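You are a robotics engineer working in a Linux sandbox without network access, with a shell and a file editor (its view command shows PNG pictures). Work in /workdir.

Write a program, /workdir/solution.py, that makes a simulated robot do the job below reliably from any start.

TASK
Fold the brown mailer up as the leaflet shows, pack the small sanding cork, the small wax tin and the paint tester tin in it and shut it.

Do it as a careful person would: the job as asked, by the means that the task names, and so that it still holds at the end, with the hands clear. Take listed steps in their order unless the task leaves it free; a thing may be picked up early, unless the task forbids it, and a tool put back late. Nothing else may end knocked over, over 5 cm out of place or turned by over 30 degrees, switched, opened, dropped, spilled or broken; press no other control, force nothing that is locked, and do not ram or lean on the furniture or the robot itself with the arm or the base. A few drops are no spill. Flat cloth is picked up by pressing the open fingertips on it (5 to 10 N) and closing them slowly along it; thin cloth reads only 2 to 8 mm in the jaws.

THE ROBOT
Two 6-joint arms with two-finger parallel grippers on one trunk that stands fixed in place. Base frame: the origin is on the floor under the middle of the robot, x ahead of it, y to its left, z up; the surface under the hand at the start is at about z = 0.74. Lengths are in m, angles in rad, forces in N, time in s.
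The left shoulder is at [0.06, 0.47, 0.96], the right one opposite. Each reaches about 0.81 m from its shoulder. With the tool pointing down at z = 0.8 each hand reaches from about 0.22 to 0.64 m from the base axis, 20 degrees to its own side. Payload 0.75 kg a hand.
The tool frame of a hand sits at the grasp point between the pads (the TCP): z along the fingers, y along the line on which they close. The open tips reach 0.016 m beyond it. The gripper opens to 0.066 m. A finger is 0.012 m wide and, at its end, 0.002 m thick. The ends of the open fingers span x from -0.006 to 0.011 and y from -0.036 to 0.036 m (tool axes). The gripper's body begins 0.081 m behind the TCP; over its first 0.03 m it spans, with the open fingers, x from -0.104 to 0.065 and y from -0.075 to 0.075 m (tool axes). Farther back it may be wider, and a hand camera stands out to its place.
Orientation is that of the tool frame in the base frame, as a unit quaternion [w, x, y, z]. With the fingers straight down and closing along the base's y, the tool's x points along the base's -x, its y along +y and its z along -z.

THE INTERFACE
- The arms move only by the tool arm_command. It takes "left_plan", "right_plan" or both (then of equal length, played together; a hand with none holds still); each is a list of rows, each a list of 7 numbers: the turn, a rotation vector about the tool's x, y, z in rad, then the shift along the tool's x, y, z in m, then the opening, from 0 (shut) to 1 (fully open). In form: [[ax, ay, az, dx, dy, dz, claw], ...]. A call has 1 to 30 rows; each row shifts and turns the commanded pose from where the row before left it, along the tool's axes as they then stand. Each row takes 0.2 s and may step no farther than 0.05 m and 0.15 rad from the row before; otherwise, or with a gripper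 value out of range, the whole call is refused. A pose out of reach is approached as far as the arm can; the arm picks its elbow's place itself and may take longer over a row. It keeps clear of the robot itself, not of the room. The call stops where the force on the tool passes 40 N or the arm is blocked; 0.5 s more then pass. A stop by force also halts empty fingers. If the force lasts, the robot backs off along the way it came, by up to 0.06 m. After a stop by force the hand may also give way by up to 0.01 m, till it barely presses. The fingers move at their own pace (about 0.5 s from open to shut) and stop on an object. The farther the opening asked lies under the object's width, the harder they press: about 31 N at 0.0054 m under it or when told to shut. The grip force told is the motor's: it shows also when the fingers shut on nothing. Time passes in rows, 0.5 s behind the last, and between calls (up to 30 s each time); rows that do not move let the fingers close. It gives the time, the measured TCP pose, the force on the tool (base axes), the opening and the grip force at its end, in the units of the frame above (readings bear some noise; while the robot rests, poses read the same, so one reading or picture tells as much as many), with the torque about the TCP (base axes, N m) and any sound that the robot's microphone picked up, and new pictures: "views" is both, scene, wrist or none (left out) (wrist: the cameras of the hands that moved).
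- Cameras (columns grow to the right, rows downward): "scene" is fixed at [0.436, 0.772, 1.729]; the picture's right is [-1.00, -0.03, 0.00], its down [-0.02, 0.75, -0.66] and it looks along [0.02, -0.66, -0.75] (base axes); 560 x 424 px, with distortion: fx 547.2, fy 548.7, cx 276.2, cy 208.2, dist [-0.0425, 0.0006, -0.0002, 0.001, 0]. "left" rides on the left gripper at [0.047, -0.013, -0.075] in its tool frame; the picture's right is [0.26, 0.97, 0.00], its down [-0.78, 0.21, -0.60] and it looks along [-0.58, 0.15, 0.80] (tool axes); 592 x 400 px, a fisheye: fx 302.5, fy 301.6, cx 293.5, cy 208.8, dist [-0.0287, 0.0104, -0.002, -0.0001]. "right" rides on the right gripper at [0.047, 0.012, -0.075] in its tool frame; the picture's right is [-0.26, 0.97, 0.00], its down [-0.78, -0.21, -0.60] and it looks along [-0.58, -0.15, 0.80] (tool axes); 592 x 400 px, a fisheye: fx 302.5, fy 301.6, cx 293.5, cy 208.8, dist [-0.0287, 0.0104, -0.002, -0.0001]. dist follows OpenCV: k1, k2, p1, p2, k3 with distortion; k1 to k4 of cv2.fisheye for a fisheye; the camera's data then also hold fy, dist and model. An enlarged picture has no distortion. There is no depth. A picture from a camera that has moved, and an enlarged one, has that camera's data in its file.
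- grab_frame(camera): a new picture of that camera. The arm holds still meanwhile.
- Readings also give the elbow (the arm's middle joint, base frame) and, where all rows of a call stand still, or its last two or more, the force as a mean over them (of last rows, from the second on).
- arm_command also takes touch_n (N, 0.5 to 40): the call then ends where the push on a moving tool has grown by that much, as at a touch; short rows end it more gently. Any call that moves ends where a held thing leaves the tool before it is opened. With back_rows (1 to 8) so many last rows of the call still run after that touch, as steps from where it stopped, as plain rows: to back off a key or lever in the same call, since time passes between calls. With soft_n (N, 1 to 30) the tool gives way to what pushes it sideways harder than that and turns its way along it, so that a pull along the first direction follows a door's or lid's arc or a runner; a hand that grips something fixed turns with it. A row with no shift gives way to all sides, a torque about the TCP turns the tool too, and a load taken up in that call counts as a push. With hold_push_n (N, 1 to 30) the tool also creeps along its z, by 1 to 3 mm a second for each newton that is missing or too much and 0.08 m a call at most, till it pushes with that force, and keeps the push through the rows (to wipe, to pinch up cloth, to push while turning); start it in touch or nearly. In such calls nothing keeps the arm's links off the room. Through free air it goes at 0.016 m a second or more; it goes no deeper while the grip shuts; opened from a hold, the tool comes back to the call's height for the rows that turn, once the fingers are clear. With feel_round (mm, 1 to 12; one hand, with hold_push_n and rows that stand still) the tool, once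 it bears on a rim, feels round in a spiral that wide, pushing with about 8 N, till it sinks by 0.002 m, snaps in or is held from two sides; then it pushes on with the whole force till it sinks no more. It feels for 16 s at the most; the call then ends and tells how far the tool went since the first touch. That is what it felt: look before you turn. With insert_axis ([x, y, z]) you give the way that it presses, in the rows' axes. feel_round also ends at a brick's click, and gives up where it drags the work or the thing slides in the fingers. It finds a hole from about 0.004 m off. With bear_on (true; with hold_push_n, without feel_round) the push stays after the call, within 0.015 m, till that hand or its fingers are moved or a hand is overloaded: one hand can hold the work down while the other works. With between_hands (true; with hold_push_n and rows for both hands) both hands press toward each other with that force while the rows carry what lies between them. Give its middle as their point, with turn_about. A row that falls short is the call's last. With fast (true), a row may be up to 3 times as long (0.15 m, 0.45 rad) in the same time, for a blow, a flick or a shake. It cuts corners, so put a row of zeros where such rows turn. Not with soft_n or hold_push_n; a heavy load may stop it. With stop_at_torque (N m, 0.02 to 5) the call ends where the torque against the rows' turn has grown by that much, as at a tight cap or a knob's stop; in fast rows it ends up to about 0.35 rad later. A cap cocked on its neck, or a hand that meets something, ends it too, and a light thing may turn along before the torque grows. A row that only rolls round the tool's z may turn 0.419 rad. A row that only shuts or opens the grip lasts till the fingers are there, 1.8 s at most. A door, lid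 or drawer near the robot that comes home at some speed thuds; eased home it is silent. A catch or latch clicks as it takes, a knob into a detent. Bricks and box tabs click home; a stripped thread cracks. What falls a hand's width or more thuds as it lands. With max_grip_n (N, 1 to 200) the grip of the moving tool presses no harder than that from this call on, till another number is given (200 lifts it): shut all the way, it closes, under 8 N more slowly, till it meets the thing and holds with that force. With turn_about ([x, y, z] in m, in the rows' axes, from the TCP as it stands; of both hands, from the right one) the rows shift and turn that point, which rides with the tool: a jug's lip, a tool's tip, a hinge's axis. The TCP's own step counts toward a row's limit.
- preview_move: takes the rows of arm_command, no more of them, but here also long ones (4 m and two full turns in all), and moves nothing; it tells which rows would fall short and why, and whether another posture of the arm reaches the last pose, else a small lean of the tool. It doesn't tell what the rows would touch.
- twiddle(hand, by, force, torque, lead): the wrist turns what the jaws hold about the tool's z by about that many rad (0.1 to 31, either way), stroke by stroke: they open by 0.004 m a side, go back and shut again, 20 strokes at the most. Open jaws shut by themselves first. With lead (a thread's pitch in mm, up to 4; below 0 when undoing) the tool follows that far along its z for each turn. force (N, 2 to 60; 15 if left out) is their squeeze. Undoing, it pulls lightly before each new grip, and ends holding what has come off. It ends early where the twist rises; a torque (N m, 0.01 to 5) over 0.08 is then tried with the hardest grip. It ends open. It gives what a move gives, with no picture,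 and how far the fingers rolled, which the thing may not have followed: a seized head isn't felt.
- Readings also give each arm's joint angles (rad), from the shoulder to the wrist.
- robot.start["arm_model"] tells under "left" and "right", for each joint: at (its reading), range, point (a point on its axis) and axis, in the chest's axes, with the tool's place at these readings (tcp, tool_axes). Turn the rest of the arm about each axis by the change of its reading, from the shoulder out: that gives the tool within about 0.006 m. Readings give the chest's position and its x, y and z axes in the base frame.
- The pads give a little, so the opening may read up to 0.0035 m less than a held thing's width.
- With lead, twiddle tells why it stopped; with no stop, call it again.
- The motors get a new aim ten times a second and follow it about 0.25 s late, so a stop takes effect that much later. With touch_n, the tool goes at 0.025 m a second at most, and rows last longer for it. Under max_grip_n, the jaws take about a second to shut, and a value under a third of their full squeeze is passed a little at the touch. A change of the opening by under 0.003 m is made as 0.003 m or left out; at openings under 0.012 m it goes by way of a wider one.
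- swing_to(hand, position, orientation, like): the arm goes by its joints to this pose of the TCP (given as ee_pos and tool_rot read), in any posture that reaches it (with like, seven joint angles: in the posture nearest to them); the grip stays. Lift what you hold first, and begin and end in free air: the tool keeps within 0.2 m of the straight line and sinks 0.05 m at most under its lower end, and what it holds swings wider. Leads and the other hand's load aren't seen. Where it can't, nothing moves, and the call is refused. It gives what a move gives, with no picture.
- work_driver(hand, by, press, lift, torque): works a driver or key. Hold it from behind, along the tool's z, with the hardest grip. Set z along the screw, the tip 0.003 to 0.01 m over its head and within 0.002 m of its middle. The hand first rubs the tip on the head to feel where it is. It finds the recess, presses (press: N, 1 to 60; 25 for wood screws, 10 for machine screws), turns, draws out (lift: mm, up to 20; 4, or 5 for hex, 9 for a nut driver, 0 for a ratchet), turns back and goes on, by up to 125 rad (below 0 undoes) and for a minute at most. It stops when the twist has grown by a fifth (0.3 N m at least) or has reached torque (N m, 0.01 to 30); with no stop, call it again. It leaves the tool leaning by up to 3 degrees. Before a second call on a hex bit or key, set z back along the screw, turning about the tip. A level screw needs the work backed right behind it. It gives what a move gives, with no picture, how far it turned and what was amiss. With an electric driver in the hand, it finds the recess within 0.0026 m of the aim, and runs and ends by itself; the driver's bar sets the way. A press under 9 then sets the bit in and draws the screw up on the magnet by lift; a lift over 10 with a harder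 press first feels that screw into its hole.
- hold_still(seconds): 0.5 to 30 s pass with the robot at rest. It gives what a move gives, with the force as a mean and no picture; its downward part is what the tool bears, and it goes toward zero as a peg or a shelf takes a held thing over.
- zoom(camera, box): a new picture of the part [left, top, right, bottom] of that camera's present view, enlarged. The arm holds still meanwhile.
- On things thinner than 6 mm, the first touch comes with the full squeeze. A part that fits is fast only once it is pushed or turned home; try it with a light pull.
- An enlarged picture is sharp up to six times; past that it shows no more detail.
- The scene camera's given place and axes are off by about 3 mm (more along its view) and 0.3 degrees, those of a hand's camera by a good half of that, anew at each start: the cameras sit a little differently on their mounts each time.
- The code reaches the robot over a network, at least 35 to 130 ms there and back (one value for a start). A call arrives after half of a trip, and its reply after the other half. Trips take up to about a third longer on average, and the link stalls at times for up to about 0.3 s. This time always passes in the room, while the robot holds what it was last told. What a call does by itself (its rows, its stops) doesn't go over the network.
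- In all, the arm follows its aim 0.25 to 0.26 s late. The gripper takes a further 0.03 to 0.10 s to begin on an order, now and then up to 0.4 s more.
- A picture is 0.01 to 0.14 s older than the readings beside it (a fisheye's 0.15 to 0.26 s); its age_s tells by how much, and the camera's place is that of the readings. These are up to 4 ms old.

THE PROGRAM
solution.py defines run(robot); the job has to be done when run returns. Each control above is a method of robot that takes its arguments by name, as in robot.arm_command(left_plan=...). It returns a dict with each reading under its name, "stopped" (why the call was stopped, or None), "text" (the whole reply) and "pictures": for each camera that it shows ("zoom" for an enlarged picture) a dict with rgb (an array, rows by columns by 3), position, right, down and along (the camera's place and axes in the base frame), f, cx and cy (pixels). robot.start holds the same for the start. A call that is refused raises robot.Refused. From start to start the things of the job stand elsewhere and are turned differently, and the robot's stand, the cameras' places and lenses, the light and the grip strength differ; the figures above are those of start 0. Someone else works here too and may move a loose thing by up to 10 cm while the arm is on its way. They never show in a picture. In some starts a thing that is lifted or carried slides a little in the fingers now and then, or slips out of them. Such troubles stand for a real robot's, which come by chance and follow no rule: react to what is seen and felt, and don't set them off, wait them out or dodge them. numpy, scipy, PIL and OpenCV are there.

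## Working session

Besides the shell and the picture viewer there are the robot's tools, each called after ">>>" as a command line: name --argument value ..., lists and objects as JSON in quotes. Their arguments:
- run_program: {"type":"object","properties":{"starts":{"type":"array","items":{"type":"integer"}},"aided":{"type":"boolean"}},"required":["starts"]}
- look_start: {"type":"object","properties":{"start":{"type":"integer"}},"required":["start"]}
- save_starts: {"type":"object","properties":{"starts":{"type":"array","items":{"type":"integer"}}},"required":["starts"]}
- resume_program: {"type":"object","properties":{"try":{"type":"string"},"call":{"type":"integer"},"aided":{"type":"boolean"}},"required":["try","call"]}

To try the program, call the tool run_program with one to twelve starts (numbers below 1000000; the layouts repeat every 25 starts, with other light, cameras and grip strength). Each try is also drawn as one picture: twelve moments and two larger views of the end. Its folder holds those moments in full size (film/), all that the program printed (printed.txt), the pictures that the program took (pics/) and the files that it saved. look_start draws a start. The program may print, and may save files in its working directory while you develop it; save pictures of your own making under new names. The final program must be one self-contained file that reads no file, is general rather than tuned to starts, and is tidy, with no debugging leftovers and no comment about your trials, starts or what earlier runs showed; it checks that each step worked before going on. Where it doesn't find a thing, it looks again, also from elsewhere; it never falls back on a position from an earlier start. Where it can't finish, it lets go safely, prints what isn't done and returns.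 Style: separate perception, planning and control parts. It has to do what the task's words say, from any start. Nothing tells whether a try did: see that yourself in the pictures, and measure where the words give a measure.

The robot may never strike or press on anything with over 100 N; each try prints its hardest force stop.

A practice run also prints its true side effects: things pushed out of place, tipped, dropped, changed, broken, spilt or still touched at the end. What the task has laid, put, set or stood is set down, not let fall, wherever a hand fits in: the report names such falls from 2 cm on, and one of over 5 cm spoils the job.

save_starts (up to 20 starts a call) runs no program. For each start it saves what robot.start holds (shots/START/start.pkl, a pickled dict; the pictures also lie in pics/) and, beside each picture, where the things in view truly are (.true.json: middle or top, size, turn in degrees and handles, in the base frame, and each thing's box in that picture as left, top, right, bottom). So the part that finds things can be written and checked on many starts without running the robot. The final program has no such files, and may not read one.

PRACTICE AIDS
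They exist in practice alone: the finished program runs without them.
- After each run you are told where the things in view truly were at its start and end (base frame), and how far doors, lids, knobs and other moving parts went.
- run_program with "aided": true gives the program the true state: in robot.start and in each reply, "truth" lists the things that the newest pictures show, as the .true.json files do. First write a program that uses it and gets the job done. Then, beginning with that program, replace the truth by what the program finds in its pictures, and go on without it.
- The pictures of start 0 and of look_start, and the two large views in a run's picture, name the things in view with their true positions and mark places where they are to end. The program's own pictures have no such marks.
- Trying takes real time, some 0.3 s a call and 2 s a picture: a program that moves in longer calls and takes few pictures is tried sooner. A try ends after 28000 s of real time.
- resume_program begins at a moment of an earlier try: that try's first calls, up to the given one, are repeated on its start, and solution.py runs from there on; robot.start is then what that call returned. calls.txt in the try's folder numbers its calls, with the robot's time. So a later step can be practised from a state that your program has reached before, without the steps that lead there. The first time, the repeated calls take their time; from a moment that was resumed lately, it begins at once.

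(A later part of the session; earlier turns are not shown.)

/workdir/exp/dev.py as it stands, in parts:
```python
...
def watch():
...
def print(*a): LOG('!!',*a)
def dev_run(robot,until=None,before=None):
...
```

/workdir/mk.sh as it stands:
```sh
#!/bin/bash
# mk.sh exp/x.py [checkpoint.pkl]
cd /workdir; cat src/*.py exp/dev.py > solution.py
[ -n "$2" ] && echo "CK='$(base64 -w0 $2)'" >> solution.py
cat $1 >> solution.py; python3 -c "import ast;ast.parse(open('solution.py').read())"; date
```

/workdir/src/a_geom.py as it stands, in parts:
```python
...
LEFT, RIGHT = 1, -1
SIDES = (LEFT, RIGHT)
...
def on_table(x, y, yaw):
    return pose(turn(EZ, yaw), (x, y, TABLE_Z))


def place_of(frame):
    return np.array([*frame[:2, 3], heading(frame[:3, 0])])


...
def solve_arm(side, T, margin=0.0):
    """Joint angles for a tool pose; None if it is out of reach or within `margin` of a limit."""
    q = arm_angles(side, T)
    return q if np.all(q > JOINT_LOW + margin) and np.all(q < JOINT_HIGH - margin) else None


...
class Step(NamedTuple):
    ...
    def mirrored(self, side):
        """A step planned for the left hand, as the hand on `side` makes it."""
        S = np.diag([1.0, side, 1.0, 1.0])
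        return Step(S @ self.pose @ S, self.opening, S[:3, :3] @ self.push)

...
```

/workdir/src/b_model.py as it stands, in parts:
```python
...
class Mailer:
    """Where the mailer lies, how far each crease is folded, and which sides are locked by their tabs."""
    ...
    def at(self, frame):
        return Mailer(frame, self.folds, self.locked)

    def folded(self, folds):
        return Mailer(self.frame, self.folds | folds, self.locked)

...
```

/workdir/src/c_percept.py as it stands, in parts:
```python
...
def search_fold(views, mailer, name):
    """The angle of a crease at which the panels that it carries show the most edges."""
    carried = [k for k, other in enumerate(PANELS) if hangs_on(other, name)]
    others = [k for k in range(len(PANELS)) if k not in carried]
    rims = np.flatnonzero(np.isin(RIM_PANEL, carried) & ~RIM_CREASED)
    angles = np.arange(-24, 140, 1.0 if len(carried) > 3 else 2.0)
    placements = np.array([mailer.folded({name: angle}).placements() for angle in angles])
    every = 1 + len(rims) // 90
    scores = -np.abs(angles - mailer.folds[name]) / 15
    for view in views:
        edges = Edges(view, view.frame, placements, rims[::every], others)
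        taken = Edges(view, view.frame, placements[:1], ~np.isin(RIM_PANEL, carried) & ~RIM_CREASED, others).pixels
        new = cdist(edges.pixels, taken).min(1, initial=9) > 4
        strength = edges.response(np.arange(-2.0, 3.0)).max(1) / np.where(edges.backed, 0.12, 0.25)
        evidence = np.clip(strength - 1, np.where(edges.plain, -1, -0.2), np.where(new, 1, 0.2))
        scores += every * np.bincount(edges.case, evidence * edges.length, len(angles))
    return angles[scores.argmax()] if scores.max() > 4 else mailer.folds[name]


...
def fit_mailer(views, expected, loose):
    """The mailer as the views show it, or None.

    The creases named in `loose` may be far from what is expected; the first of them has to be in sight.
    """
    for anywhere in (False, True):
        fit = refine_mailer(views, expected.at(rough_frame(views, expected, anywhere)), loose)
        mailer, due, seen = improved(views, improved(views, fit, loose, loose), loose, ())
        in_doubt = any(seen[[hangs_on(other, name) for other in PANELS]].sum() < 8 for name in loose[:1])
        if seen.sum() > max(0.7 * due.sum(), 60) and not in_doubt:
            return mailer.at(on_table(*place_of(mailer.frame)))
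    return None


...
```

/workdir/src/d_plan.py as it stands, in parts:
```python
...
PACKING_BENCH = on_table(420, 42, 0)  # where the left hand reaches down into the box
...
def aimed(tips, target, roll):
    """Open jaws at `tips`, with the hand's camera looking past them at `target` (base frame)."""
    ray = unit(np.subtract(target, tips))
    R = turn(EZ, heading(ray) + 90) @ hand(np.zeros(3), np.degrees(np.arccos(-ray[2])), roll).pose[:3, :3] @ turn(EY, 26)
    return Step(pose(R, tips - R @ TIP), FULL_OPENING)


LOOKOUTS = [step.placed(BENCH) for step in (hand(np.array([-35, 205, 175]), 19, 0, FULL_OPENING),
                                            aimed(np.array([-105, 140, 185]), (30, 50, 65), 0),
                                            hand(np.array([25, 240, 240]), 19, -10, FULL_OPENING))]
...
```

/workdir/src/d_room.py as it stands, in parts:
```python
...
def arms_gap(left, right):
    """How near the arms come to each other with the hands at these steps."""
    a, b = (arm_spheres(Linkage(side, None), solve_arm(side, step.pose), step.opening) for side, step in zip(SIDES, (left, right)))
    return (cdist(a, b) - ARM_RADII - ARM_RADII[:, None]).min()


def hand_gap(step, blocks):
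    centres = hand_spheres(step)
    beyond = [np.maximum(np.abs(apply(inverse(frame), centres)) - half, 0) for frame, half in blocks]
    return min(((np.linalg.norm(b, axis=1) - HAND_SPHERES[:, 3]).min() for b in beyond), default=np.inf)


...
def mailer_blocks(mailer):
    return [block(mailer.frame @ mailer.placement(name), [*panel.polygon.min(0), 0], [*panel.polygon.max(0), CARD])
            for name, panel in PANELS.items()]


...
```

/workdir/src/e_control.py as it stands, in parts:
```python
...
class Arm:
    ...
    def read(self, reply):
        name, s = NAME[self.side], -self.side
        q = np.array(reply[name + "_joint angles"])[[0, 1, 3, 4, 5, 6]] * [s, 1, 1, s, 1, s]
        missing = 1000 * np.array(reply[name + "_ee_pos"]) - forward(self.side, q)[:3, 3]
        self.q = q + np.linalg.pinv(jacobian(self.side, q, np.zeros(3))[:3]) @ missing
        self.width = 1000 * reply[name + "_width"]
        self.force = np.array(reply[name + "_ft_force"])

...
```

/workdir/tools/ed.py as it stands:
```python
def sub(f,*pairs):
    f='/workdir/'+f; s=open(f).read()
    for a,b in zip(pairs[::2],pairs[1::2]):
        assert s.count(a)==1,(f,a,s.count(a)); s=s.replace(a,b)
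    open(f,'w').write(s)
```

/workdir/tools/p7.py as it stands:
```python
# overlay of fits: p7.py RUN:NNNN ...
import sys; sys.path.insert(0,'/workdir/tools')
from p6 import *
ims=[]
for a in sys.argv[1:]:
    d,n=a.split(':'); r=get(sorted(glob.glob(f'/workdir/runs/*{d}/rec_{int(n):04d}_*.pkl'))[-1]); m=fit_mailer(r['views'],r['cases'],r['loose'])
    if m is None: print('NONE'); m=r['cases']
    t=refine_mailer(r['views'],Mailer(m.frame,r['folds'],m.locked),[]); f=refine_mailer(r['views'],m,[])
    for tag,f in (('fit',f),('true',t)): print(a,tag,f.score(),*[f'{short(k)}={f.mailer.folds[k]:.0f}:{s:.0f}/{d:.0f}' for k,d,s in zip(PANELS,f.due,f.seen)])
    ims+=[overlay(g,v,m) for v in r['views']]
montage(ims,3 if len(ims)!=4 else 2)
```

View /workdir/runs/067_start117/film.png

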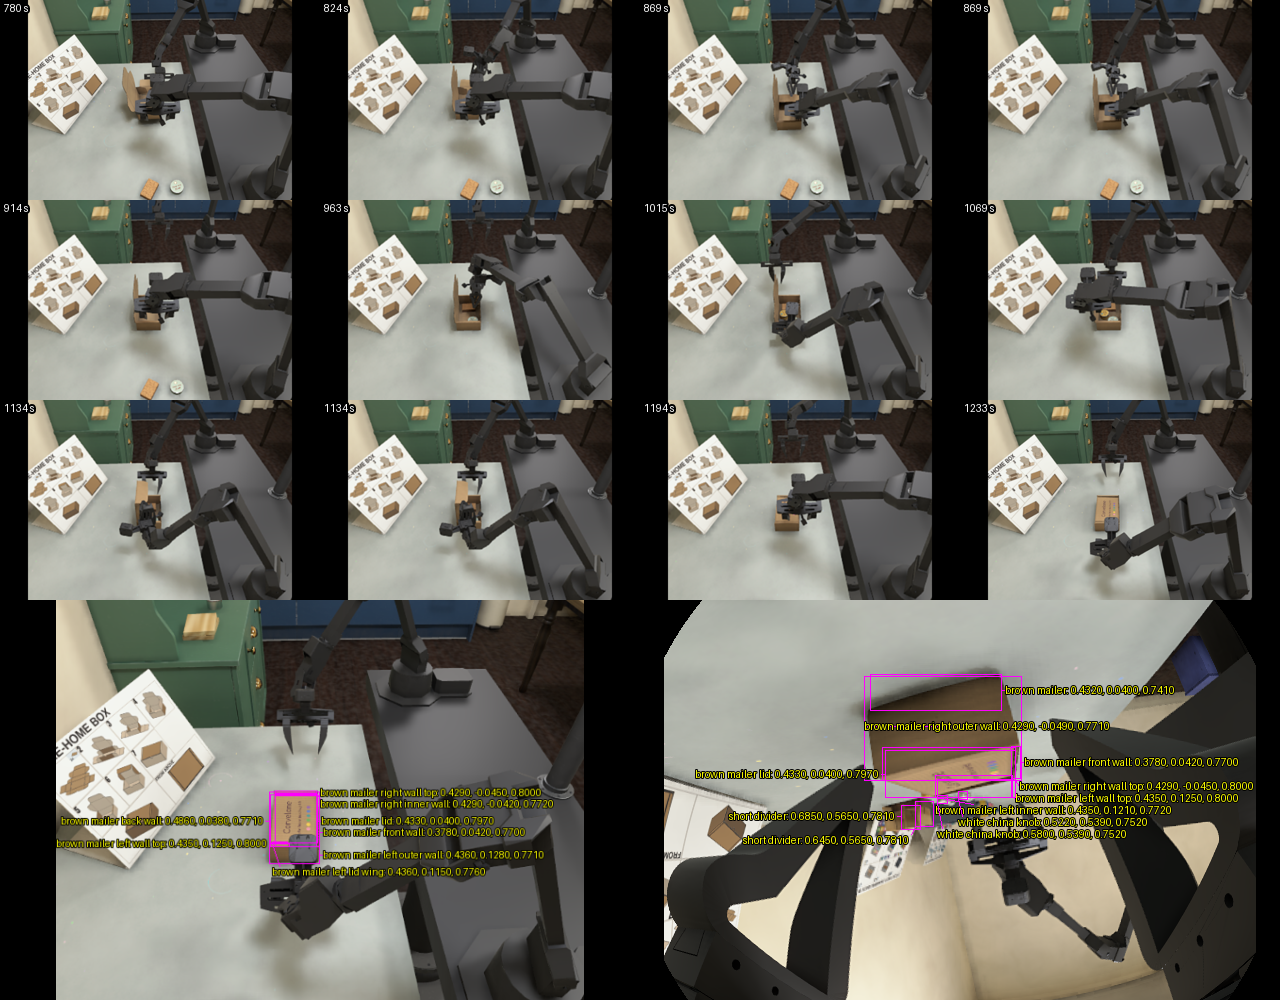

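```bash
cd /workdir; ls runs/067_start117 | grep -v ck_ | tail -8; python3 tools/p7.py 067_start117:702 067_start117:712 067_start117:718
```

```text
rec_0654_fit.pkl
rec_0665_fit.pkl
rec_0678_fit.pkl
rec_0696_fit.pkl
rec_0702_fit.pkl
rec_0712_low.pkl
rec_0718_low.pkl
solution.py
067_start117:702 fit 883.0 floor=0:0/0 front=90:236/251 back=90:0/0 lid=119:181/185 tuck=92:6/11 feL=90:30/30 beL=90:25/25 oL=90:173/178 tL=82:30/30 iL=98:5/6 wL=96:8/10 feR=90:11/16 beR=90:4/4 oR=90:137/139 tR=82:68/68 iR=98:1/2 wR=100:8/8
067_start117:702 true 880.0 floor=0:0/0 front=90:239/250 back=90:0/0 lid=98:181/185 tuck=88:0/0 feL=90:29/29 beL=90:25/25 oL=90:175/180 tL=82:30/30 iL=98:5/6 wL=94:4/4 feR=90:11/16 beR=90:4/4 oR=90:138/141 tR=82:67/67 iR=98:1/2 wR=93:1/1
067_start117:712 fit 109.0 floor=0:0/0 front=90:4/8 back=90:0/0 lid=90:0/0 tuck=30:23/30 feL=90:8/8 beL=90:0/0 oL=90:44/62 tL=82:1/2 iL=98:0/0 wL=4:22/25 feR=90:7/8 beR=90:0/0 oR=90:27/37 tR=82:1/2 iR=98:0/0 wR=5:17/17
067_start117:712 true 54.0 floor=0:0/0 front=90:4/8 back=90:0/0 lid=91:0/0 tuck=88:0/0 feL=90:9/9 beL=90:0/0 oL=90:43/61 tL=82:1/2 iL=98:0/0 wL=95:0/1 feR=90:7/10 beR=90:0/0 oR=90:27/38 tR=82:1/2 iR=98:0/0 wR=93:1/1
067_start117:718 fit 214.0 floor=0:0/0 front=90:42/58 back=90:0/0 lid=99:63/68 tuck=90:0/0 feL=90:11/11 beL=90:0/0 oL=90:49/50 tL=82:2/3 iL=98:23/23 wL=96:0/0 feR=90:11/11 beR=90:0/0 oR=90:29/31 tR=82:1/2 iR=98:9/9 wR=97:0/0
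067_start117:718 true 204.0 floor=0:0/0 front=90:42/58 back=90:0/0 lid=92:51/55 tuck=88:0/0 feL=90:12/12 beL=90:0/0 oL=90:49/50 tL=82:2/3 iL=98:23/23 wL=95:0/0 feR=90:11/11 beR=90:0/0 oR=90:29/31 tR=82:1/2 iR=98:9/9 wR=93:0/0
```

View /workdir/view/a.png

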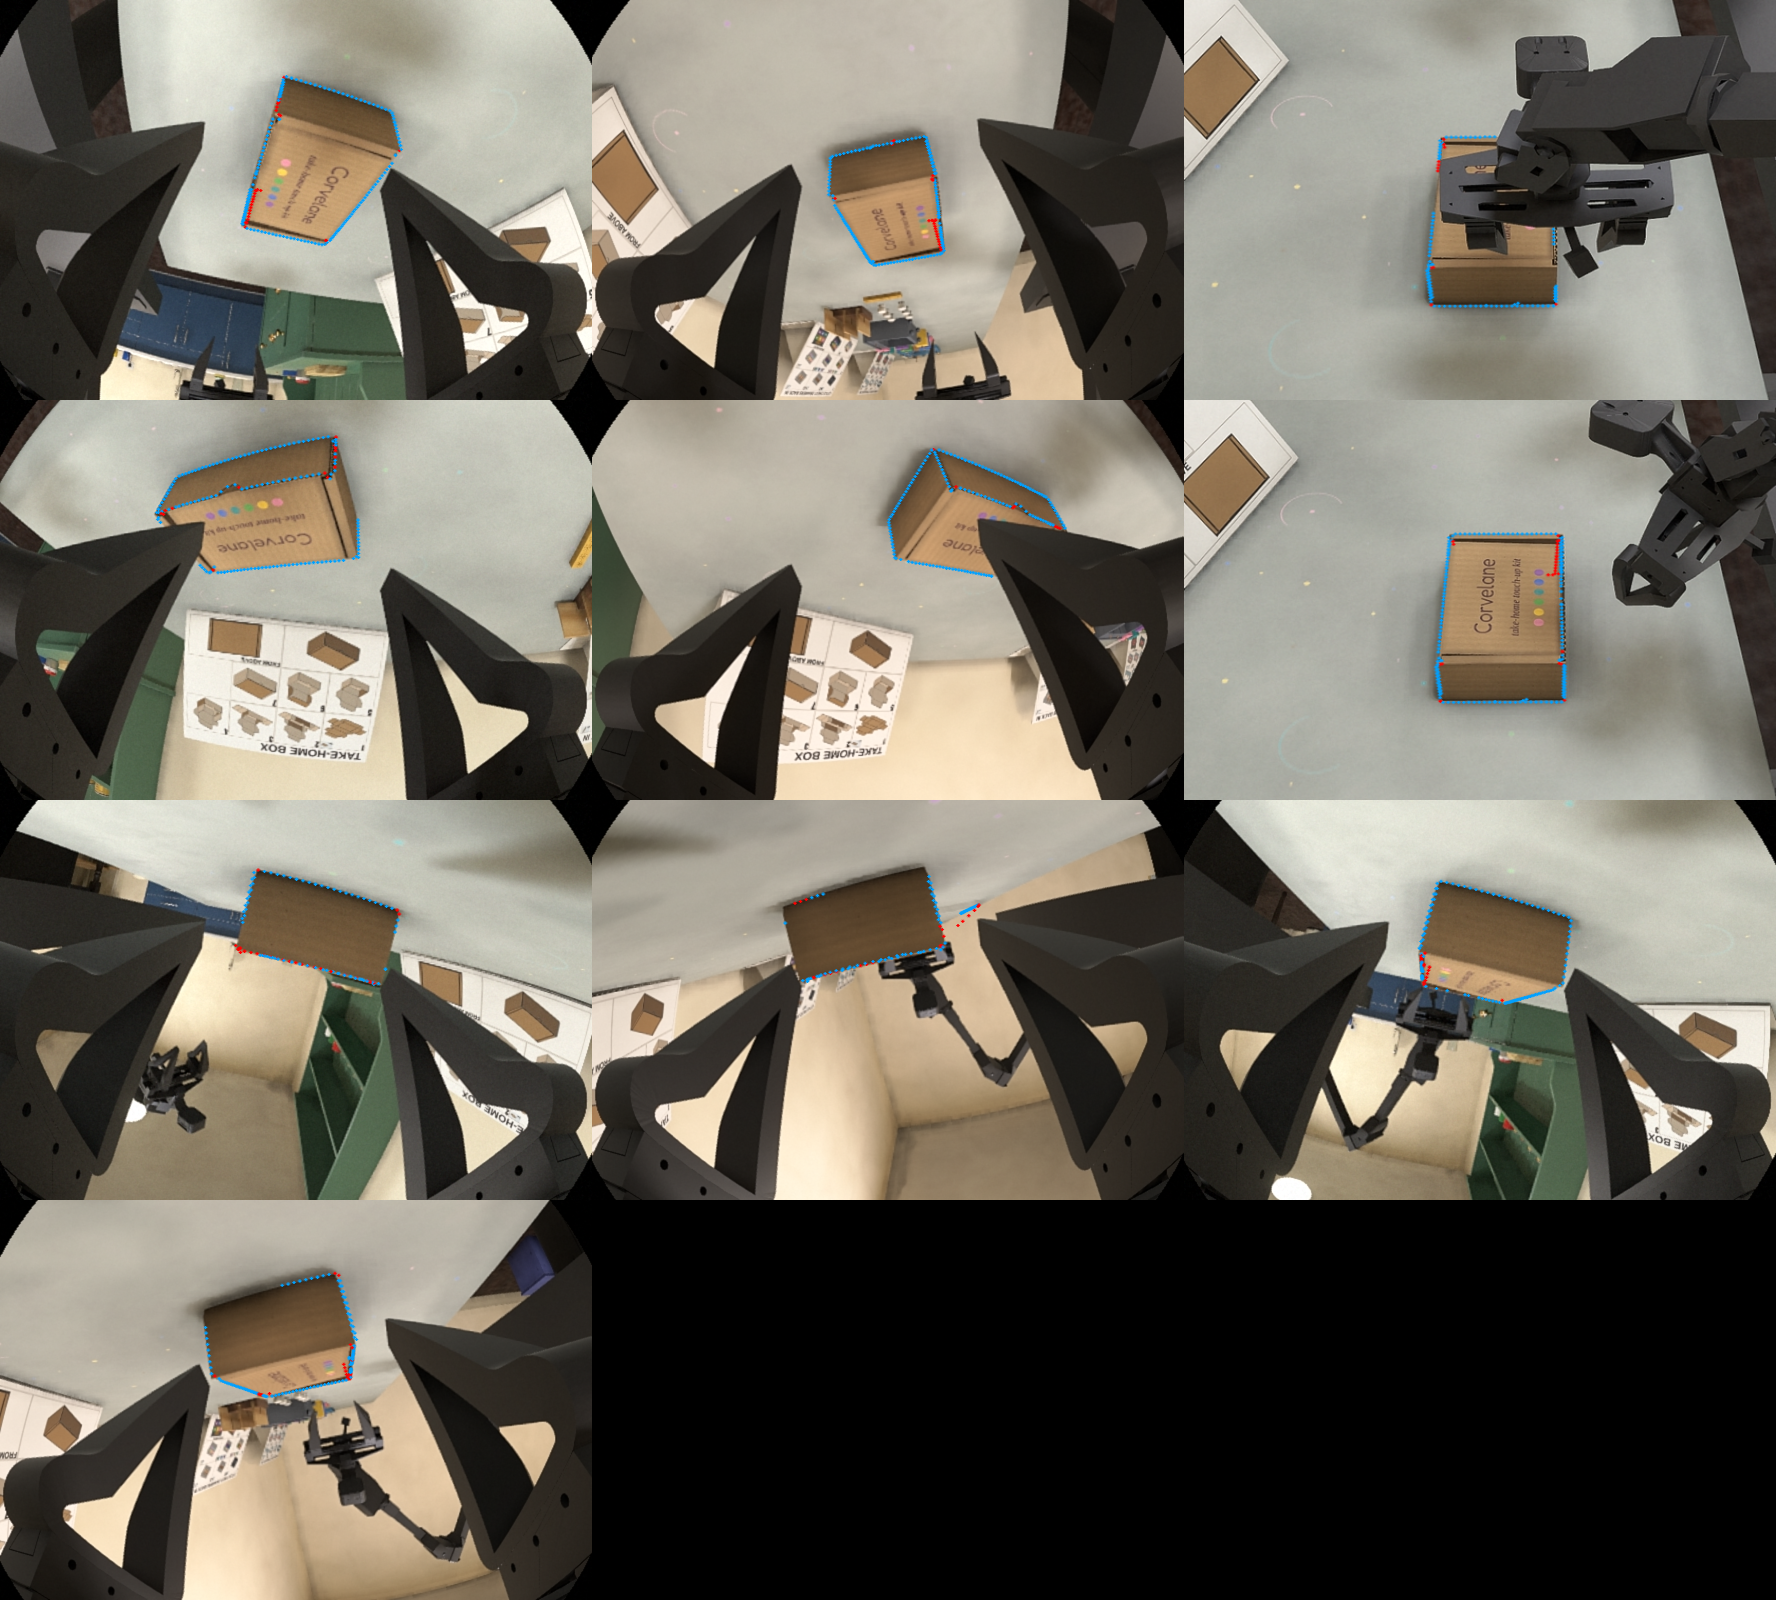

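```bash
cd /workdir && cat > /tmp/e4.py <<'E'
exec(open('/workdir/tools/ed.py').read())
sub('src/c_percept.py','angles = np.arange(-24, 140, 1.0 if len(carried) > 3 else 2.0)','angles = np.arange(-24, 92 if name == "lid" else 140, 1.0 if len(carried) > 3 else 2.0)',
'''            return mailer.at(on_table(*place_of(mailer.frame)))''','''            return mailer.at(on_table(*place_of(mailer.frame))).folded({"lid": min(mailer.folds["lid"], 90)})''')
sub('src/d_plan.py','aimed(np.array([-105, 140, 185]), (30, 50, 65), 0)','aimed(np.array([-110, 135, 190]), (0, 15, 55), 0)')
E
python3 /tmp/e4.py; cat > exp/full.py <<'E'
def run(robot):
    watch(); dev_run(robot)
E
python3 - <<'E'
exec(open('/workdir/tools/clear.py').read())
for L in LOOKOUTS:
    print(arms_gap(L,L.mirrored(RIGHT)), np.degrees(solve_arm(LEFT,L.pose)), [round(hand_gap(L.mirrored(s),mailer_blocks(Mailer(F,{'back':90,'lid':lid,'tuck':t},SIDES)))) for s in SIDES for F in (PACKING_BENCH,) for lid,t in ((0,0),(25,55))])
E
python3 tools/dry.py full 5; rm -rf old/src_068; cp -r src old/src_068; ./mk.sh exp/full.py
```

```text
251.38581033294076 [-30.7  10.6 103.7 -19.5  57.2  68.7] [60, 45, 128, 122]
156.46307201436161 [-53.7   1.4 114.4   3.9  40.1  -8.6] [131, 61, 151, 121]
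324.05761695509716 [-22.5  13.8  86.2 -18.3  73.3  81.8] [108, 119, 172, 183]
The mailer is folded, packed and shut.
5 t938 pics 154 cpu5 [11, 13] wL0>[330 400] pL0>[330 500] sL0>[430 400] drag2 sL16>[427   5] wL5>[408  57] pL27>[448  42] calibrate/view_from/travel:L limit fold_ears/fold_flaps/turn_flap:L jump fold_ears/fold_flaps/turn_flap:R jump fold_walls/stand_wall_up/raise_wall:R jump make_room/set_aside/carry:L limit
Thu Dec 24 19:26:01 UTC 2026
```

>>> run_program --starts '[126,127,128,130,131,132,135,137,139,140,141,143]' --aided true

```text
start 126: the program ran to its end; ended at 1270 s after 707 calls; force stops 0; side effects: none; picture: runs/068_start126/film.png
truly, at the start (base frame, m): brown mailer middle [0.375, -0.088, 0.742], turned -144.0 degrees; small sanding cork middle [0.295, 0.214, 0.749], turned 107.0 degrees; brown mailer inside top [0.377, -0.092, 0.743], turned -144.0 degrees; small wax tin middle [0.441, 0.224, 0.75], turned -126.0 degrees; paint tester tin middle [0.59, 0.232, 0.753], turned -109.0 degrees; brown mailer front wall middle [0.327, -0.021, 0.742], turned to -0.0 degrees (shut 90.0, open 0.0); brown mailer right outer wall middle [0.28, -0.157, 0.742], turned to -0.0 degrees (shut 90.0, open 0.0); brown mailer right front ear middle [0.239, -0.086, 0.742], turned to -0.0 degrees (shut 90.0, open 0.0); brown mailer back wall middle [0.424, -0.156, 0.742], turned to -0.1 degrees (shut 90.0, open 0.0); brown mailer right wall top middle [0.253, -0.176, 0.742], turned to -0.0 degrees (shut 90.0, open 0.0); brown mailer right back ear middle [0.335, -0.218, 0.742], turned to -0.0 degrees (shut 90.0, open 0.0); brown mailer left front ear middle [0.415, 0.041, 0.742], turned to -0.0 degrees (shut 90.0, open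 0.0); brown mailer right inner wall middle [0.228, -0.195, 0.742], turned to -0.0 degrees (shut 90.0, open 0.0); brown mailer left outer wall middle [0.47, -0.02, 0.742], turned to -0.0 degrees (shut 90.0, open 0.0); brown mailer left back ear middle [0.511, -0.091, 0.742], turned to -0.0 degrees (shut 90.0, open 0.0); brown mailer left wall top middle [0.497, -0.001, 0.742], turned to -0.0 degrees (shut 90.0, open 0.0)
truly, at the end (base frame, m): brown mailer middle [0.432, 0.028, 0.741], turned -93.0 degrees; brown mailer left wall top middle [0.437, 0.113, 0.8], turned to 81.9 degrees (shut 90.0, open 0.0); brown mailer left outer wall middle [0.437, 0.117, 0.771], turned to 89.6 degrees (shut 90.0, open 0.0); brown mailer left lid wing middle [0.437, 0.104, 0.776], turned to 92.2 degrees (shut 90.0, open 0.0); brown mailer left inner wall middle [0.437, 0.11, 0.772], turned to 97.3 degrees (shut 90.0, open 0.0); brown mailer right wall top middle [0.427, -0.057, 0.8], turned to 82.6 degrees (shut 90.0, open 0.0); brown mailer lid middle [0.433, 0.028, 0.797], turned to 91.4 degrees (shut 90.0, open 0.0); brown mailer right outer wall middle [0.427, -0.06, 0.771], turned to 89.6 degrees (shut 90.0, open 0.0); brown mailer right inner wall middle [0.427, -0.053, 0.772], turned to 96.6 degrees (shut 90.0, open 0.0); brown mailer front wall middle [0.378, 0.031, 0.77], turned to 89.3 degrees (shut 90.0, open 0.0); brown mailer tuck flap middle [0.381, 0.031, 0.769], turned to 88.1 degrees (shut 90.0, open 0.0); brown mailer back wall middle [0.485, 0.025, 0.771], turned to 91.0 degrees (shut 90.0, open 0.0); gilt ornament middle [0.555, 0.505, 0.746], turned 0.0 degrees; leaflet middle [0.803, -0.09, 0.873], turned -97.0 degrees; white china knob middle [0.522, 0.589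, 0.752], turned -90.0 degrees
truly, parts that move: brown mailer front wall turns from 90 (shut) to 0 (open) degrees: -0 at the start, -0 to 140.4 on the way, 89.3 at the end; brown mailer right outer wall turns from 90 (shut) to 0 (open) degrees: -0 at the start, -0.7 to 90.5 on the way, 89.6 at the end; brown mailer right front ear turns from 90 (shut) to 0 (open) degrees: -0 at the start, -17.6 to 172 on the way, 89.7 at the end; brown mailer back wall turns from 90 (shut) to 0 (open) degrees: -0.1 at the start, -0.1 to 141 on the way, 91 at the end; brown mailer right wall top turns from 90 (shut) to 0 (open) degrees: -0 at the start, -0 to 99.3 on the way, 82.6 at the end; brown mailer right back ear turns from 90 (shut) to 0 (open) degrees: -0 at the start, -16.7 to 172 on the way, 89.5 at the end; brown mailer left front ear turns from 90 (shut) to 0 (open) degrees: -0 at the start, -12.4 to 170.1 on the way, 89.5 at the end; brown mailer right inner wall turns from 90 (shut) to 0 (open) degrees: -0 at the start, -0 to 108.6 on the way, 96.6 at the end

start 127: the program ran to its end; ended at 1498 s after 847 calls; force stops 0; side effects: none; picture: runs/068_start127/film.png
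truly, at the start (base frame, m): brown mailer middle [0.301, -0.124, 0.741], turned -65.0 degrees; small sanding cork middle [0.542, 0.229, 0.749], turned 46.0 degrees; brown mailer inside top [0.304, -0.122, 0.743], turned -65.0 degrees; small wax tin middle [0.304, 0.236, 0.75], turned -99.0 degrees; paint tester tin middle [0.487, 0.126, 0.753], turned 10.0 degrees; brown mailer back wall middle [0.376, -0.089, 0.741], turned to -0.0 degrees (shut 90.0, open 0.0); brown mailer left back ear middle [0.329, 0.009, 0.741], turned to 0.0 degrees (shut 90.0, open 0.0); brown mailer right back ear middle [0.42, -0.188, 0.741], turned to 0.0 degrees (shut 90.0, open 0.0); brown mailer front wall middle [0.226, -0.159, 0.741], turned to 0.0 degrees (shut 90.0, open 0.0); brown mailer left outer wall middle [0.251, -0.017, 0.741], turned to -0.0 degrees (shut 90.0, open 0.0); brown mailer right outer wall middle [0.35, -0.231, 0.741], turned to -0.0 degrees (shut 90.0, open 0.0); brown mailer lid middle [0.45, -0.055, 0.741], turned to -0.0 degrees (shut 90.0, open 0.0); brown mailer left wall top middle [0.238, 0.012, 0.741], turned to 0.0 degrees (shut 90.0, open 0.0); brown mailer right wall top middle [0.364, -0.26, 0.741], turned to 0.0 degrees (shut 90.0, open 0.0); brown mailer left lid wing middle [0.409, 0.034, 0.741], turned to 0.0 degrees (shut 90.0, open 0.0); brown mailer left front ear middle [0.181, -0.06, 0.741], turned to -0.0 degrees (shut 90.0, open 0.0)
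truly, at the end (base frame, m): brown mailer middle [0.418, 0.028, 0.741], turned -91.0 degrees; brown mailer inside top [0.422, 0.028, 0.743], turned -91.0 degrees; small wax tin middle [0.331, 0.396, 0.75], turned -84.0 degrees; paint tester tin middle [0.43, 0.392, 0.753], turned 25.0 degrees; brown mailer left wall top middle [0.42, 0.114, 0.8], turned to 81.1 degrees (shut 90.0, open 0.0); brown mailer left lid wing middle [0.475, 0.125, 0.853], turned to 0.1 degrees (shut 90.0, open 0.0); brown mailer tuck flap middle [0.473, 0.027, 0.93], turned to -0.0 degrees (shut 90.0, open 0.0); brown mailer right lid wing middle [0.47, -0.071, 0.853], turned to 0.8 degrees (shut 90.0, open 0.0); brown mailer right wall top middle [0.416, -0.057, 0.8], turned to 85.2 degrees (shut 90.0, open 0.0); brown mailer left inner wall middle [0.42, 0.11, 0.772], turned to 98.1 degrees (shut 90.0, open 0.0); brown mailer left outer wall middle [0.42, 0.117, 0.771], turned to 89.6 degrees (shut 90.0, open 0.0); brown mailer front wall middle [0.364, 0.03, 0.77], turned to 89.4 degrees (shut 90.0, open 0.0); brown mailer lid middle [0.472, 0.027, 0.852], turned to -0.1 degrees (shut 90.0, open 0.0); brown mailer right outer wall middle [0.416, -0.06, 0.771], turned to 89.5 degrees (shut 90.0, open 0.0); brown mailer right inner wall middle [0.416, -0.053, 0.772], turned to 94.1 degrees (shut 90.0, open 0.0); brown mailer right back ear middle [0.446, -0.057, 0.769], turned to 89.5 degrees (shut 90.0, open 0.0)
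truly, parts that move: brown mailer back wall turns from 90 (shut) to 0 (open) degrees: -0 at the start, -0 to 141.4 on the way, 89.9 at the end; brown mailer left back ear turns from 90 (shut) to 0 (open) degrees: 0 at the start, -0.9 to 172 on the way, 89.5 at the end; brown mailer right back ear turns from 90 (shut) to 0 (open) degrees: 0 at the start, -17.1 to 169.1 on the way, 89.5 at the end; brown mailer front wall turns from 90 (shut) to 0 (open) degrees: 0 at the start, 0 to 140.6 on the way, 89.4 at the end; brown mailer left outer wall turns from 90 (shut) to 0 (open) degrees: -0 at the start, -0.3 to 90.6 on the way, 89.6 at the end; brown mailer right outer wall turns from 90 (shut) to 0 (open) degrees: -0 at the start, -0.1 to 90.5 on the way, 89.5 at the end; brown mailer lid turns from 90 (shut) to 0 (open) degrees: -0 at the start, -0.4 to 0.4 on the way, -0.1 at the end; brown mailer left wall top turns from 90 (shut) to 0 (open) degrees: 0 at the start, 0 to 95.4 on the way, 81.1 at the end

start 128: the program ran to its end; ended at 1195 s after 692 calls; force stops 0; side effects: none; picture: runs/068_start128/film.png
truly, at the start (base frame, m): brown mailer middle [0.398, -0.101, 0.741], turned -116.0 degrees; small sanding cork middle [0.458, 0.174, 0.749], turned -173.0 degrees; brown mailer inside top [0.401, -0.103, 0.743], turned -116.0 degrees; small wax tin middle [0.284, 0.09, 0.75], turned -121.0 degrees; paint tester tin middle [0.576, 0.023, 0.753], turned -50.0 degrees; brown mailer right front ear middle [0.277, -0.164, 0.741], turned to -0.0 degrees (shut 90.0, open 0.0); brown mailer front wall middle [0.323, -0.065, 0.741], turned to 0.0 degrees (shut 90.0, open 0.0); brown mailer right outer wall middle [0.347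, -0.207, 0.741], turned to -0.0 degrees (shut 90.0, open 0.0); brown mailer right wall top middle [0.333, -0.236, 0.741], turned to 0.0 degrees (shut 90.0, open 0.0); brown mailer right inner wall middle [0.319, -0.265, 0.741], turned to 0.0 degrees (shut 90.0, open 0.0); brown mailer right back ear middle [0.424, -0.234, 0.741], turned to 0.0 degrees (shut 90.0, open 0.0); brown mailer back wall middle [0.473, -0.137, 0.741], turned to -0.0 degrees (shut 90.0, open 0.0); brown mailer left front ear middle [0.371, 0.032, 0.741], turned to -0.0 degrees (shut 90.0, open 0.0); brown mailer left inner wall middle [0.476, 0.062, 0.741], turned to 0.0 degrees (shut 90.0, open 0.0); brown mailer left outer wall middle [0.449, 0.005, 0.741], turned to -0.0 degrees (shut 90.0, open 0.0); brown mailer left wall top middle [0.463, 0.034, 0.741], turned to 0.0 degrees (shut 90.0, open 0.0)
truly, at the end (base frame, m): brown mailer middle [0.428, 0.03, 0.741], turned -93.0 degrees; brown mailer left wall top middle [0.433, 0.115, 0.8], turned to 82.3 degrees (shut 90.0, open 0.0); brown mailer left outer wall middle [0.433, 0.119, 0.771], turned to 89.6 degrees (shut 90.0, open 0.0); brown mailer left lid wing middle [0.433, 0.105, 0.776], turned to 94.9 degrees (shut 90.0, open 0.0); brown mailer left inner wall middle [0.433, 0.112, 0.772], turned to 96.9 degrees (shut 90.0, open 0.0); brown mailer right wall top middle [0.422, -0.055, 0.8], turned to 82.8 degrees (shut 90.0, open 0.0); brown mailer right outer wall middle [0.422, -0.058, 0.771], turned to 89.6 degrees (shut 90.0, open 0.0); brown mailer lid middle [0.428, 0.03, 0.797], turned to 91.5 degrees (shut 90.0, open 0.0); brown mailer right inner wall middle [0.423, -0.051, 0.772], turned to 96.4 degrees (shut 90.0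, open 0.0); brown mailer right lid wing middle [0.424, -0.045, 0.776], turned to 93.1 degrees (shut 90.0, open 0.0); brown mailer front wall middle [0.373, 0.034, 0.77], turned to 89.4 degrees (shut 90.0, open 0.0); brown mailer tuck flap middle [0.376, 0.034, 0.769], turned to 88.1 degrees (shut 90.0, open 0.0); brown mailer back wall middle [0.481, 0.027, 0.771], turned to 91.0 degrees (shut 90.0, open 0.0); gilt ornament middle [0.555, 0.455, 0.746], turned 0.0 degrees; white china knob middle [0.522, 0.539, 0.752], turned -90.0 degrees; leaflet middle [0.789, -0.136, 0.873], turned -75.0 degrees
truly, parts that move: brown mailer right front ear turns from 90 (shut) to 0 (open) degrees: -0 at the start, -17.1 to 170.3 on the way, 90 at the end; brown mailer front wall turns from 90 (shut) to 0 (open) degrees: 0 at the start, 0 to 140.4 on the way, 89.4 at the end; brown mailer right outer wall turns from 90 (shut) to 0 (open) degrees: -0 at the start, -0.2 to 90.5 on the way, 89.6 at the end; brown mailer right wall top turns from 90 (shut) to 0 (open) degrees: 0 at the start, 0 to 99.1 on the way, 82.8 at the end; brown mailer right inner wall turns from 90 (shut) to 0 (open) degrees: 0 at the start, 0 to 100.5 on the way, 96.4 at the end; brown mailer right back ear turns from 90 (shut) to 0 (open) degrees: 0 at the start, -15.4 to 172 on the way, 89.9 at the end; brown mailer back wall turns from 90 (shut) to 0 (open) degrees: -0 at the start, -0 to 140.7 on the way, 91 at the end; brown mailer left front ear turns from 90 (shut) to 0 (open) degrees: -0 at the start, -12.5 to 172 on the way, 89.5 at the end

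start 130: the program ran to its end; ended at 1245 s after 709 calls; force stops 0; side effects: none; picture: runs/068_start130/film.png
truly, at the start (base frame, m): brown mailer middle [0.327, -0.082, 0.741], turned -101.0 degrees; small sanding cork middle [0.454, 0.026, 0.752], turned -174.0 degrees; brown mailer inside top [0.331, -0.083, 0.743], turned -101.0 degrees; small wax tin middle [0.504, 0.224, 0.75], turned 89.0 degrees; paint tester tin middle [0.364, 0.197, 0.753], turned 173.0 degrees; brown mailer left inner wall middle [0.361, 0.096, 0.741], turned to 0.0 degrees (shut 90.0, open 0.0); brown mailer left wall top middle [0.355, 0.065, 0.741], turned to -0.0 degrees (shut 90.0, open 0.0); brown mailer left outer wall middle [0.349, 0.033, 0.741], turned to -0.0 degrees (shut 90.0, open 0.0); brown mailer left front ear middle [0.267, 0.04, 0.741], turned to -0.0 degrees (shut 90.0, open 0.0); brown mailer left back ear middle [0.427, 0.01, 0.741], turned to -0.0 degrees (shut 90.0, open 0.0); brown mailer front wall middle [0.246, -0.067, 0.741], turned to 0.0 degrees (shut 90.0, open 0.0); brown mailer right front ear middle [0.227, -0.174, 0.741], turned to -0.0 degrees (shut 90.0, open 0.0); brown mailer right outer wall middle [0.306, -0.198, 0.741], turned to -0.0 degrees (shut 90.0, open 0.0); brown mailer left lid wing middle [0.508, -0.016, 0.741], turned to -0.0 degrees (shut 90.0, open 0.0); brown mailer back wall middle [0.409, -0.097, 0.741], turned to -0.0 degrees (shut 90.0, open 0.0); brown mailer right wall top middle [0.3, -0.229, 0.741], turned to 0.0 degrees (shut 90.0, open 0.0)
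truly, at the end (base frame, m): brown mailer middle [0.424, 0.041, 0.741], turned -92.0 degrees; brown mailer left wall top middle [0.427, 0.126, 0.8], turned to 80.6 degrees (shut 90.0, open 0.0); brown mailer left front ear middle [0.396, 0.127, 0.769], turned to 89.5 degrees (shut 90.0, open 0.0); brown mailer right wall top middle [0.421, -0.044, 0.8], turned to 82.0 degrees (shut 90.0, open 0.0); brown mailer left lid wing middle [0.428, 0.117, 0.776], turned to 93.0 degrees (shut 90.0, open 0.0); brown mailer left inner wall middle [0.427, 0.122, 0.772], turned to 98.6 degrees (shut 90.0, open 0.0); brown mailer front wall middle [0.37, 0.043, 0.77], turned to 89.4 degrees (shut 90.0, open 0.0); brown mailer left outer wall middle [0.427, 0.129, 0.771], turned to 89.6 degrees (shut 90.0, open 0.0); brown mailer lid middle [0.425, 0.041, 0.797], turned to 91.5 degrees (shut 90.0, open 0.0); brown mailer tuck flap middle [0.373, 0.043, 0.769], turned to 88.0 degrees (shut 90.0, open 0.0); brown mailer right outer wall middle [0.421, -0.048, 0.771], turned to 89.6 degrees (shut 90.0, open 0.0); brown mailer right lid wing middle [0.423, -0.035, 0.776], turned to 92.5 degrees (shut 90.0, open 0.0); brown mailer right inner wall middle [0.422, -0.041, 0.772], turned to 97.2 degrees (shut 90.0, open 0.0); brown mailer back wall middle [0.478, 0.039, 0.771], turned to 91.0 degrees (shut 90.0, open 0.0); gilt ornament middle [0.555, 0.405, 0.746], turned 0.0 degrees; white china knob middle [0.522, 0.489, 0.752], turned -90.0 degrees
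truly, parts that move: brown mailer left inner wall turns from 90 (shut) to 0 (open) degrees: 0 at the start, -0.2 to 102.4 on the way, 98.6 at the end; brown mailer left wall top turns from 90 (shut) to 0 (open) degrees: -0 at the start, -0 to 92.9 on the way, 80.6 at the end; brown mailer left outer wall turns from 90 (shut) to 0 (open) degrees: -0 at the start, -0.1 to 90.6 on the way, 89.6 at the end; brown mailer left front ear turns from 90 (shut) to 0 (open) degrees: -0 at the start, -12 to 168.2 on the way, 89.5 at the end; brown mailer left back ear turns from 90 (shut) to 0 (open) degrees: -0 at the start, -1.4 to 169 on the way, 89.5 at the end; brown mailer front wall turns from 90 (shut) to 0 (open) degrees: 0 at the start, 0 to 140.2 on the way, 89.4 at the end; brown mailer right front ear turns from 90 (shut) to 0 (open) degrees: -0 at the start, -17.9 to 169.5 on the way, 90 at the end; brown mailer right outer wall turns from 90 (shut) to 0 (open) degrees: -0 at the start, -1.4 to 90.5 on the way, 89.6 at the end

start 131: the program ran to its end; ended at 1234 s after 696 calls; force stops 0; side effects: none; picture: runs/068_start131/film.png
truly, at the start (base frame, m): brown mailer middle [0.355, -0.141, 0.742], turned -100.0 degrees; small sanding cork middle [0.571, 0.206, 0.749], turned 54.0 degrees; brown mailer inside top [0.359, -0.141, 0.743], turned -100.0 degrees; small wax tin middle [0.295, 0.119, 0.75], turned 48.0 degrees; paint tester tin middle [0.406, 0.202, 0.753], turned 51.0 degrees; brown mailer front wall middle [0.274, -0.126, 0.742], turned to -0.0 degrees (shut 90.0, open 0.0); brown mailer back wall middle [0.437, -0.156, 0.742], turned to -0.0 degrees (shut 90.0, open 0.0); brown mailer left outer wall middle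 [0.376, -0.025, 0.742], turned to -0.0 degrees (shut 90.0, open 0.0); brown mailer left front ear middle [0.294, -0.019, 0.742], turned to -0.0 degrees (shut 90.0, open 0.0); brown mailer right outer wall middle [0.334, -0.256, 0.742], turned to -0.0 degrees (shut 90.0, open 0.0); brown mailer right front ear middle [0.255, -0.233, 0.742], turned to -0.0 degrees (shut 90.0, open 0.0); brown mailer left wall top middle [0.382, 0.007, 0.742], turned to -0.0 degrees (shut 90.0, open 0.0); brown mailer left back ear middle [0.455, -0.049, 0.742], turned to -0.0 degrees (shut 90.0, open 0.0); brown mailer right back ear middle [0.416, -0.262, 0.742], turned to -0.0 degrees (shut 90.0, open 0.0); brown mailer right wall top middle [0.328, -0.288, 0.742], turned to -0.0 degrees (shut 90.0, open 0.0); brown mailer left inner wall middle [0.388, 0.038, 0.742], turned to -0.0 degrees (shut 90.0, open 0.0)
truly, at the end (base frame, m): brown mailer middle [0.424, 0.035, 0.741], turned -93.0 degrees; brown mailer left wall top middle [0.429, 0.12, 0.8], turned to 82.0 degrees (shut 90.0, open 0.0); brown mailer left outer wall middle [0.429, 0.123, 0.771], turned to 89.6 degrees (shut 90.0, open 0.0); brown mailer left lid wing middle [0.429, 0.11, 0.776], turned to 93.2 degrees (shut 90.0, open 0.0); brown mailer left inner wall middle [0.429, 0.116, 0.772], turned to 97.2 degrees (shut 90.0, open 0.0); brown mailer right wall top middle [0.42, -0.05, 0.8], turned to 82.4 degrees (shut 90.0, open 0.0); brown mailer lid middle [0.425, 0.035, 0.797], turned to 91.4 degrees (shut 90.0, open 0.0); brown mailer right outer wall middle [0.42, -0.054, 0.771], turned to 89.6 degrees (shut 90.0, open 0.0); brown mailer right front ear middle [0.39, -0.049, 0.769], turned to 89.9 degrees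 (shut 90.0, open 0.0); brown mailer right inner wall middle [0.42, -0.047, 0.772], turned to 96.8 degrees (shut 90.0, open 0.0); brown mailer right lid wing middle [0.422, -0.041, 0.776], turned to 94.3 degrees (shut 90.0, open 0.0); brown mailer front wall middle [0.37, 0.037, 0.77], turned to 89.3 degrees (shut 90.0, open 0.0); brown mailer tuck flap middle [0.373, 0.037, 0.769], turned to 88.1 degrees (shut 90.0, open 0.0); brown mailer back wall middle [0.478, 0.032, 0.771], turned to 91.0 degrees (shut 90.0, open 0.0); gilt ornament middle [0.555, 0.455, 0.746], turned 0.0 degrees; leaflet middle [0.749, -0.155, 0.873], turned -101.0 degrees
truly, parts that move: brown mailer front wall turns from 90 (shut) to 0 (open) degrees: -0 at the start, -0 to 140.4 on the way, 89.3 at the end; brown mailer back wall turns from 90 (shut) to 0 (open) degrees: -0 at the start, -0 to 141.2 on the way, 91 at the end; brown mailer left outer wall turns from 90 (shut) to 0 (open) degrees: -0 at the start, -0.5 to 90.6 on the way, 89.6 at the end; brown mailer left front ear turns from 90 (shut) to 0 (open) degrees: -0 at the start, -12.5 to 168 on the way, 89.5 at the end; brown mailer right outer wall turns from 90 (shut) to 0 (open) degrees: -0 at the start, -0.1 to 90.5 on the way, 89.6 at the end; brown mailer right front ear turns from 90 (shut) to 0 (open) degrees: -0 at the start, -16.9 to 168.7 on the way, 89.9 at the end; brown mailer left wall top turns from 90 (shut) to 0 (open) degrees: -0 at the start, -0 to 96.8 on the way, 82 at the end; brown mailer left back ear turns from 90 (shut) to 0 (open) degrees: -0 at the start, -1.5 to 169.9 on the way, 89.5 at the end

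start 132: the program ran to its end; ended at 1196 s after 699 calls; force stops 0; side effects: none; picture: runs/068_start132/film.png
truly, at the start (base frame, m): brown mailer middle [0.406, -0.163, 0.741], turned -101.0 degrees; small sanding cork middle [0.456, 0.106, 0.749], turned -136.0 degrees; brown mailer inside top [0.409, -0.164, 0.743], turned -101.0 degrees; small wax tin middle [0.328, 0.172, 0.75], turned 156.0 degrees; paint tester tin middle [0.34, 0.067, 0.753], turned 9.0 degrees; brown mailer left inner wall middle [0.44, 0.015, 0.741], turned to 0.0 degrees (shut 90.0, open 0.0); brown mailer left wall top middle [0.434, -0.016, 0.741], turned to 0.0 degrees (shut 90.0, open 0.0); brown mailer left front ear middle [0.346, -0.041, 0.741], turned to -0.0 degrees (shut 90.0, open 0.0); brown mailer left outer wall middle [0.428, -0.048, 0.741], turned to -0.0 degrees (shut 90.0, open 0.0); brown mailer left back ear middle [0.506, -0.072, 0.741], turned to 0.0 degrees (shut 90.0, open 0.0); brown mailer front wall middle [0.324, -0.148, 0.741], turned to 0.0 degrees (shut 90.0, open 0.0); brown mailer right front ear middle [0.305, -0.255, 0.741], turned to -0.0 degrees (shut 90.0, open 0.0); brown mailer right outer wall middle [0.383, -0.279, 0.741], turned to -0.0 degrees (shut 90.0, open 0.0); gilt ornament middle [0.505, 0.405, 0.746], turned 0.0 degrees; brown mailer right wall top middle [0.377, -0.311, 0.741], turned to 0.0 degrees (shut 90.0, open 0.0); brown mailer back wall middle [0.487, -0.179, 0.741], turned to -0.0 degrees (shut 90.0, open 0.0)
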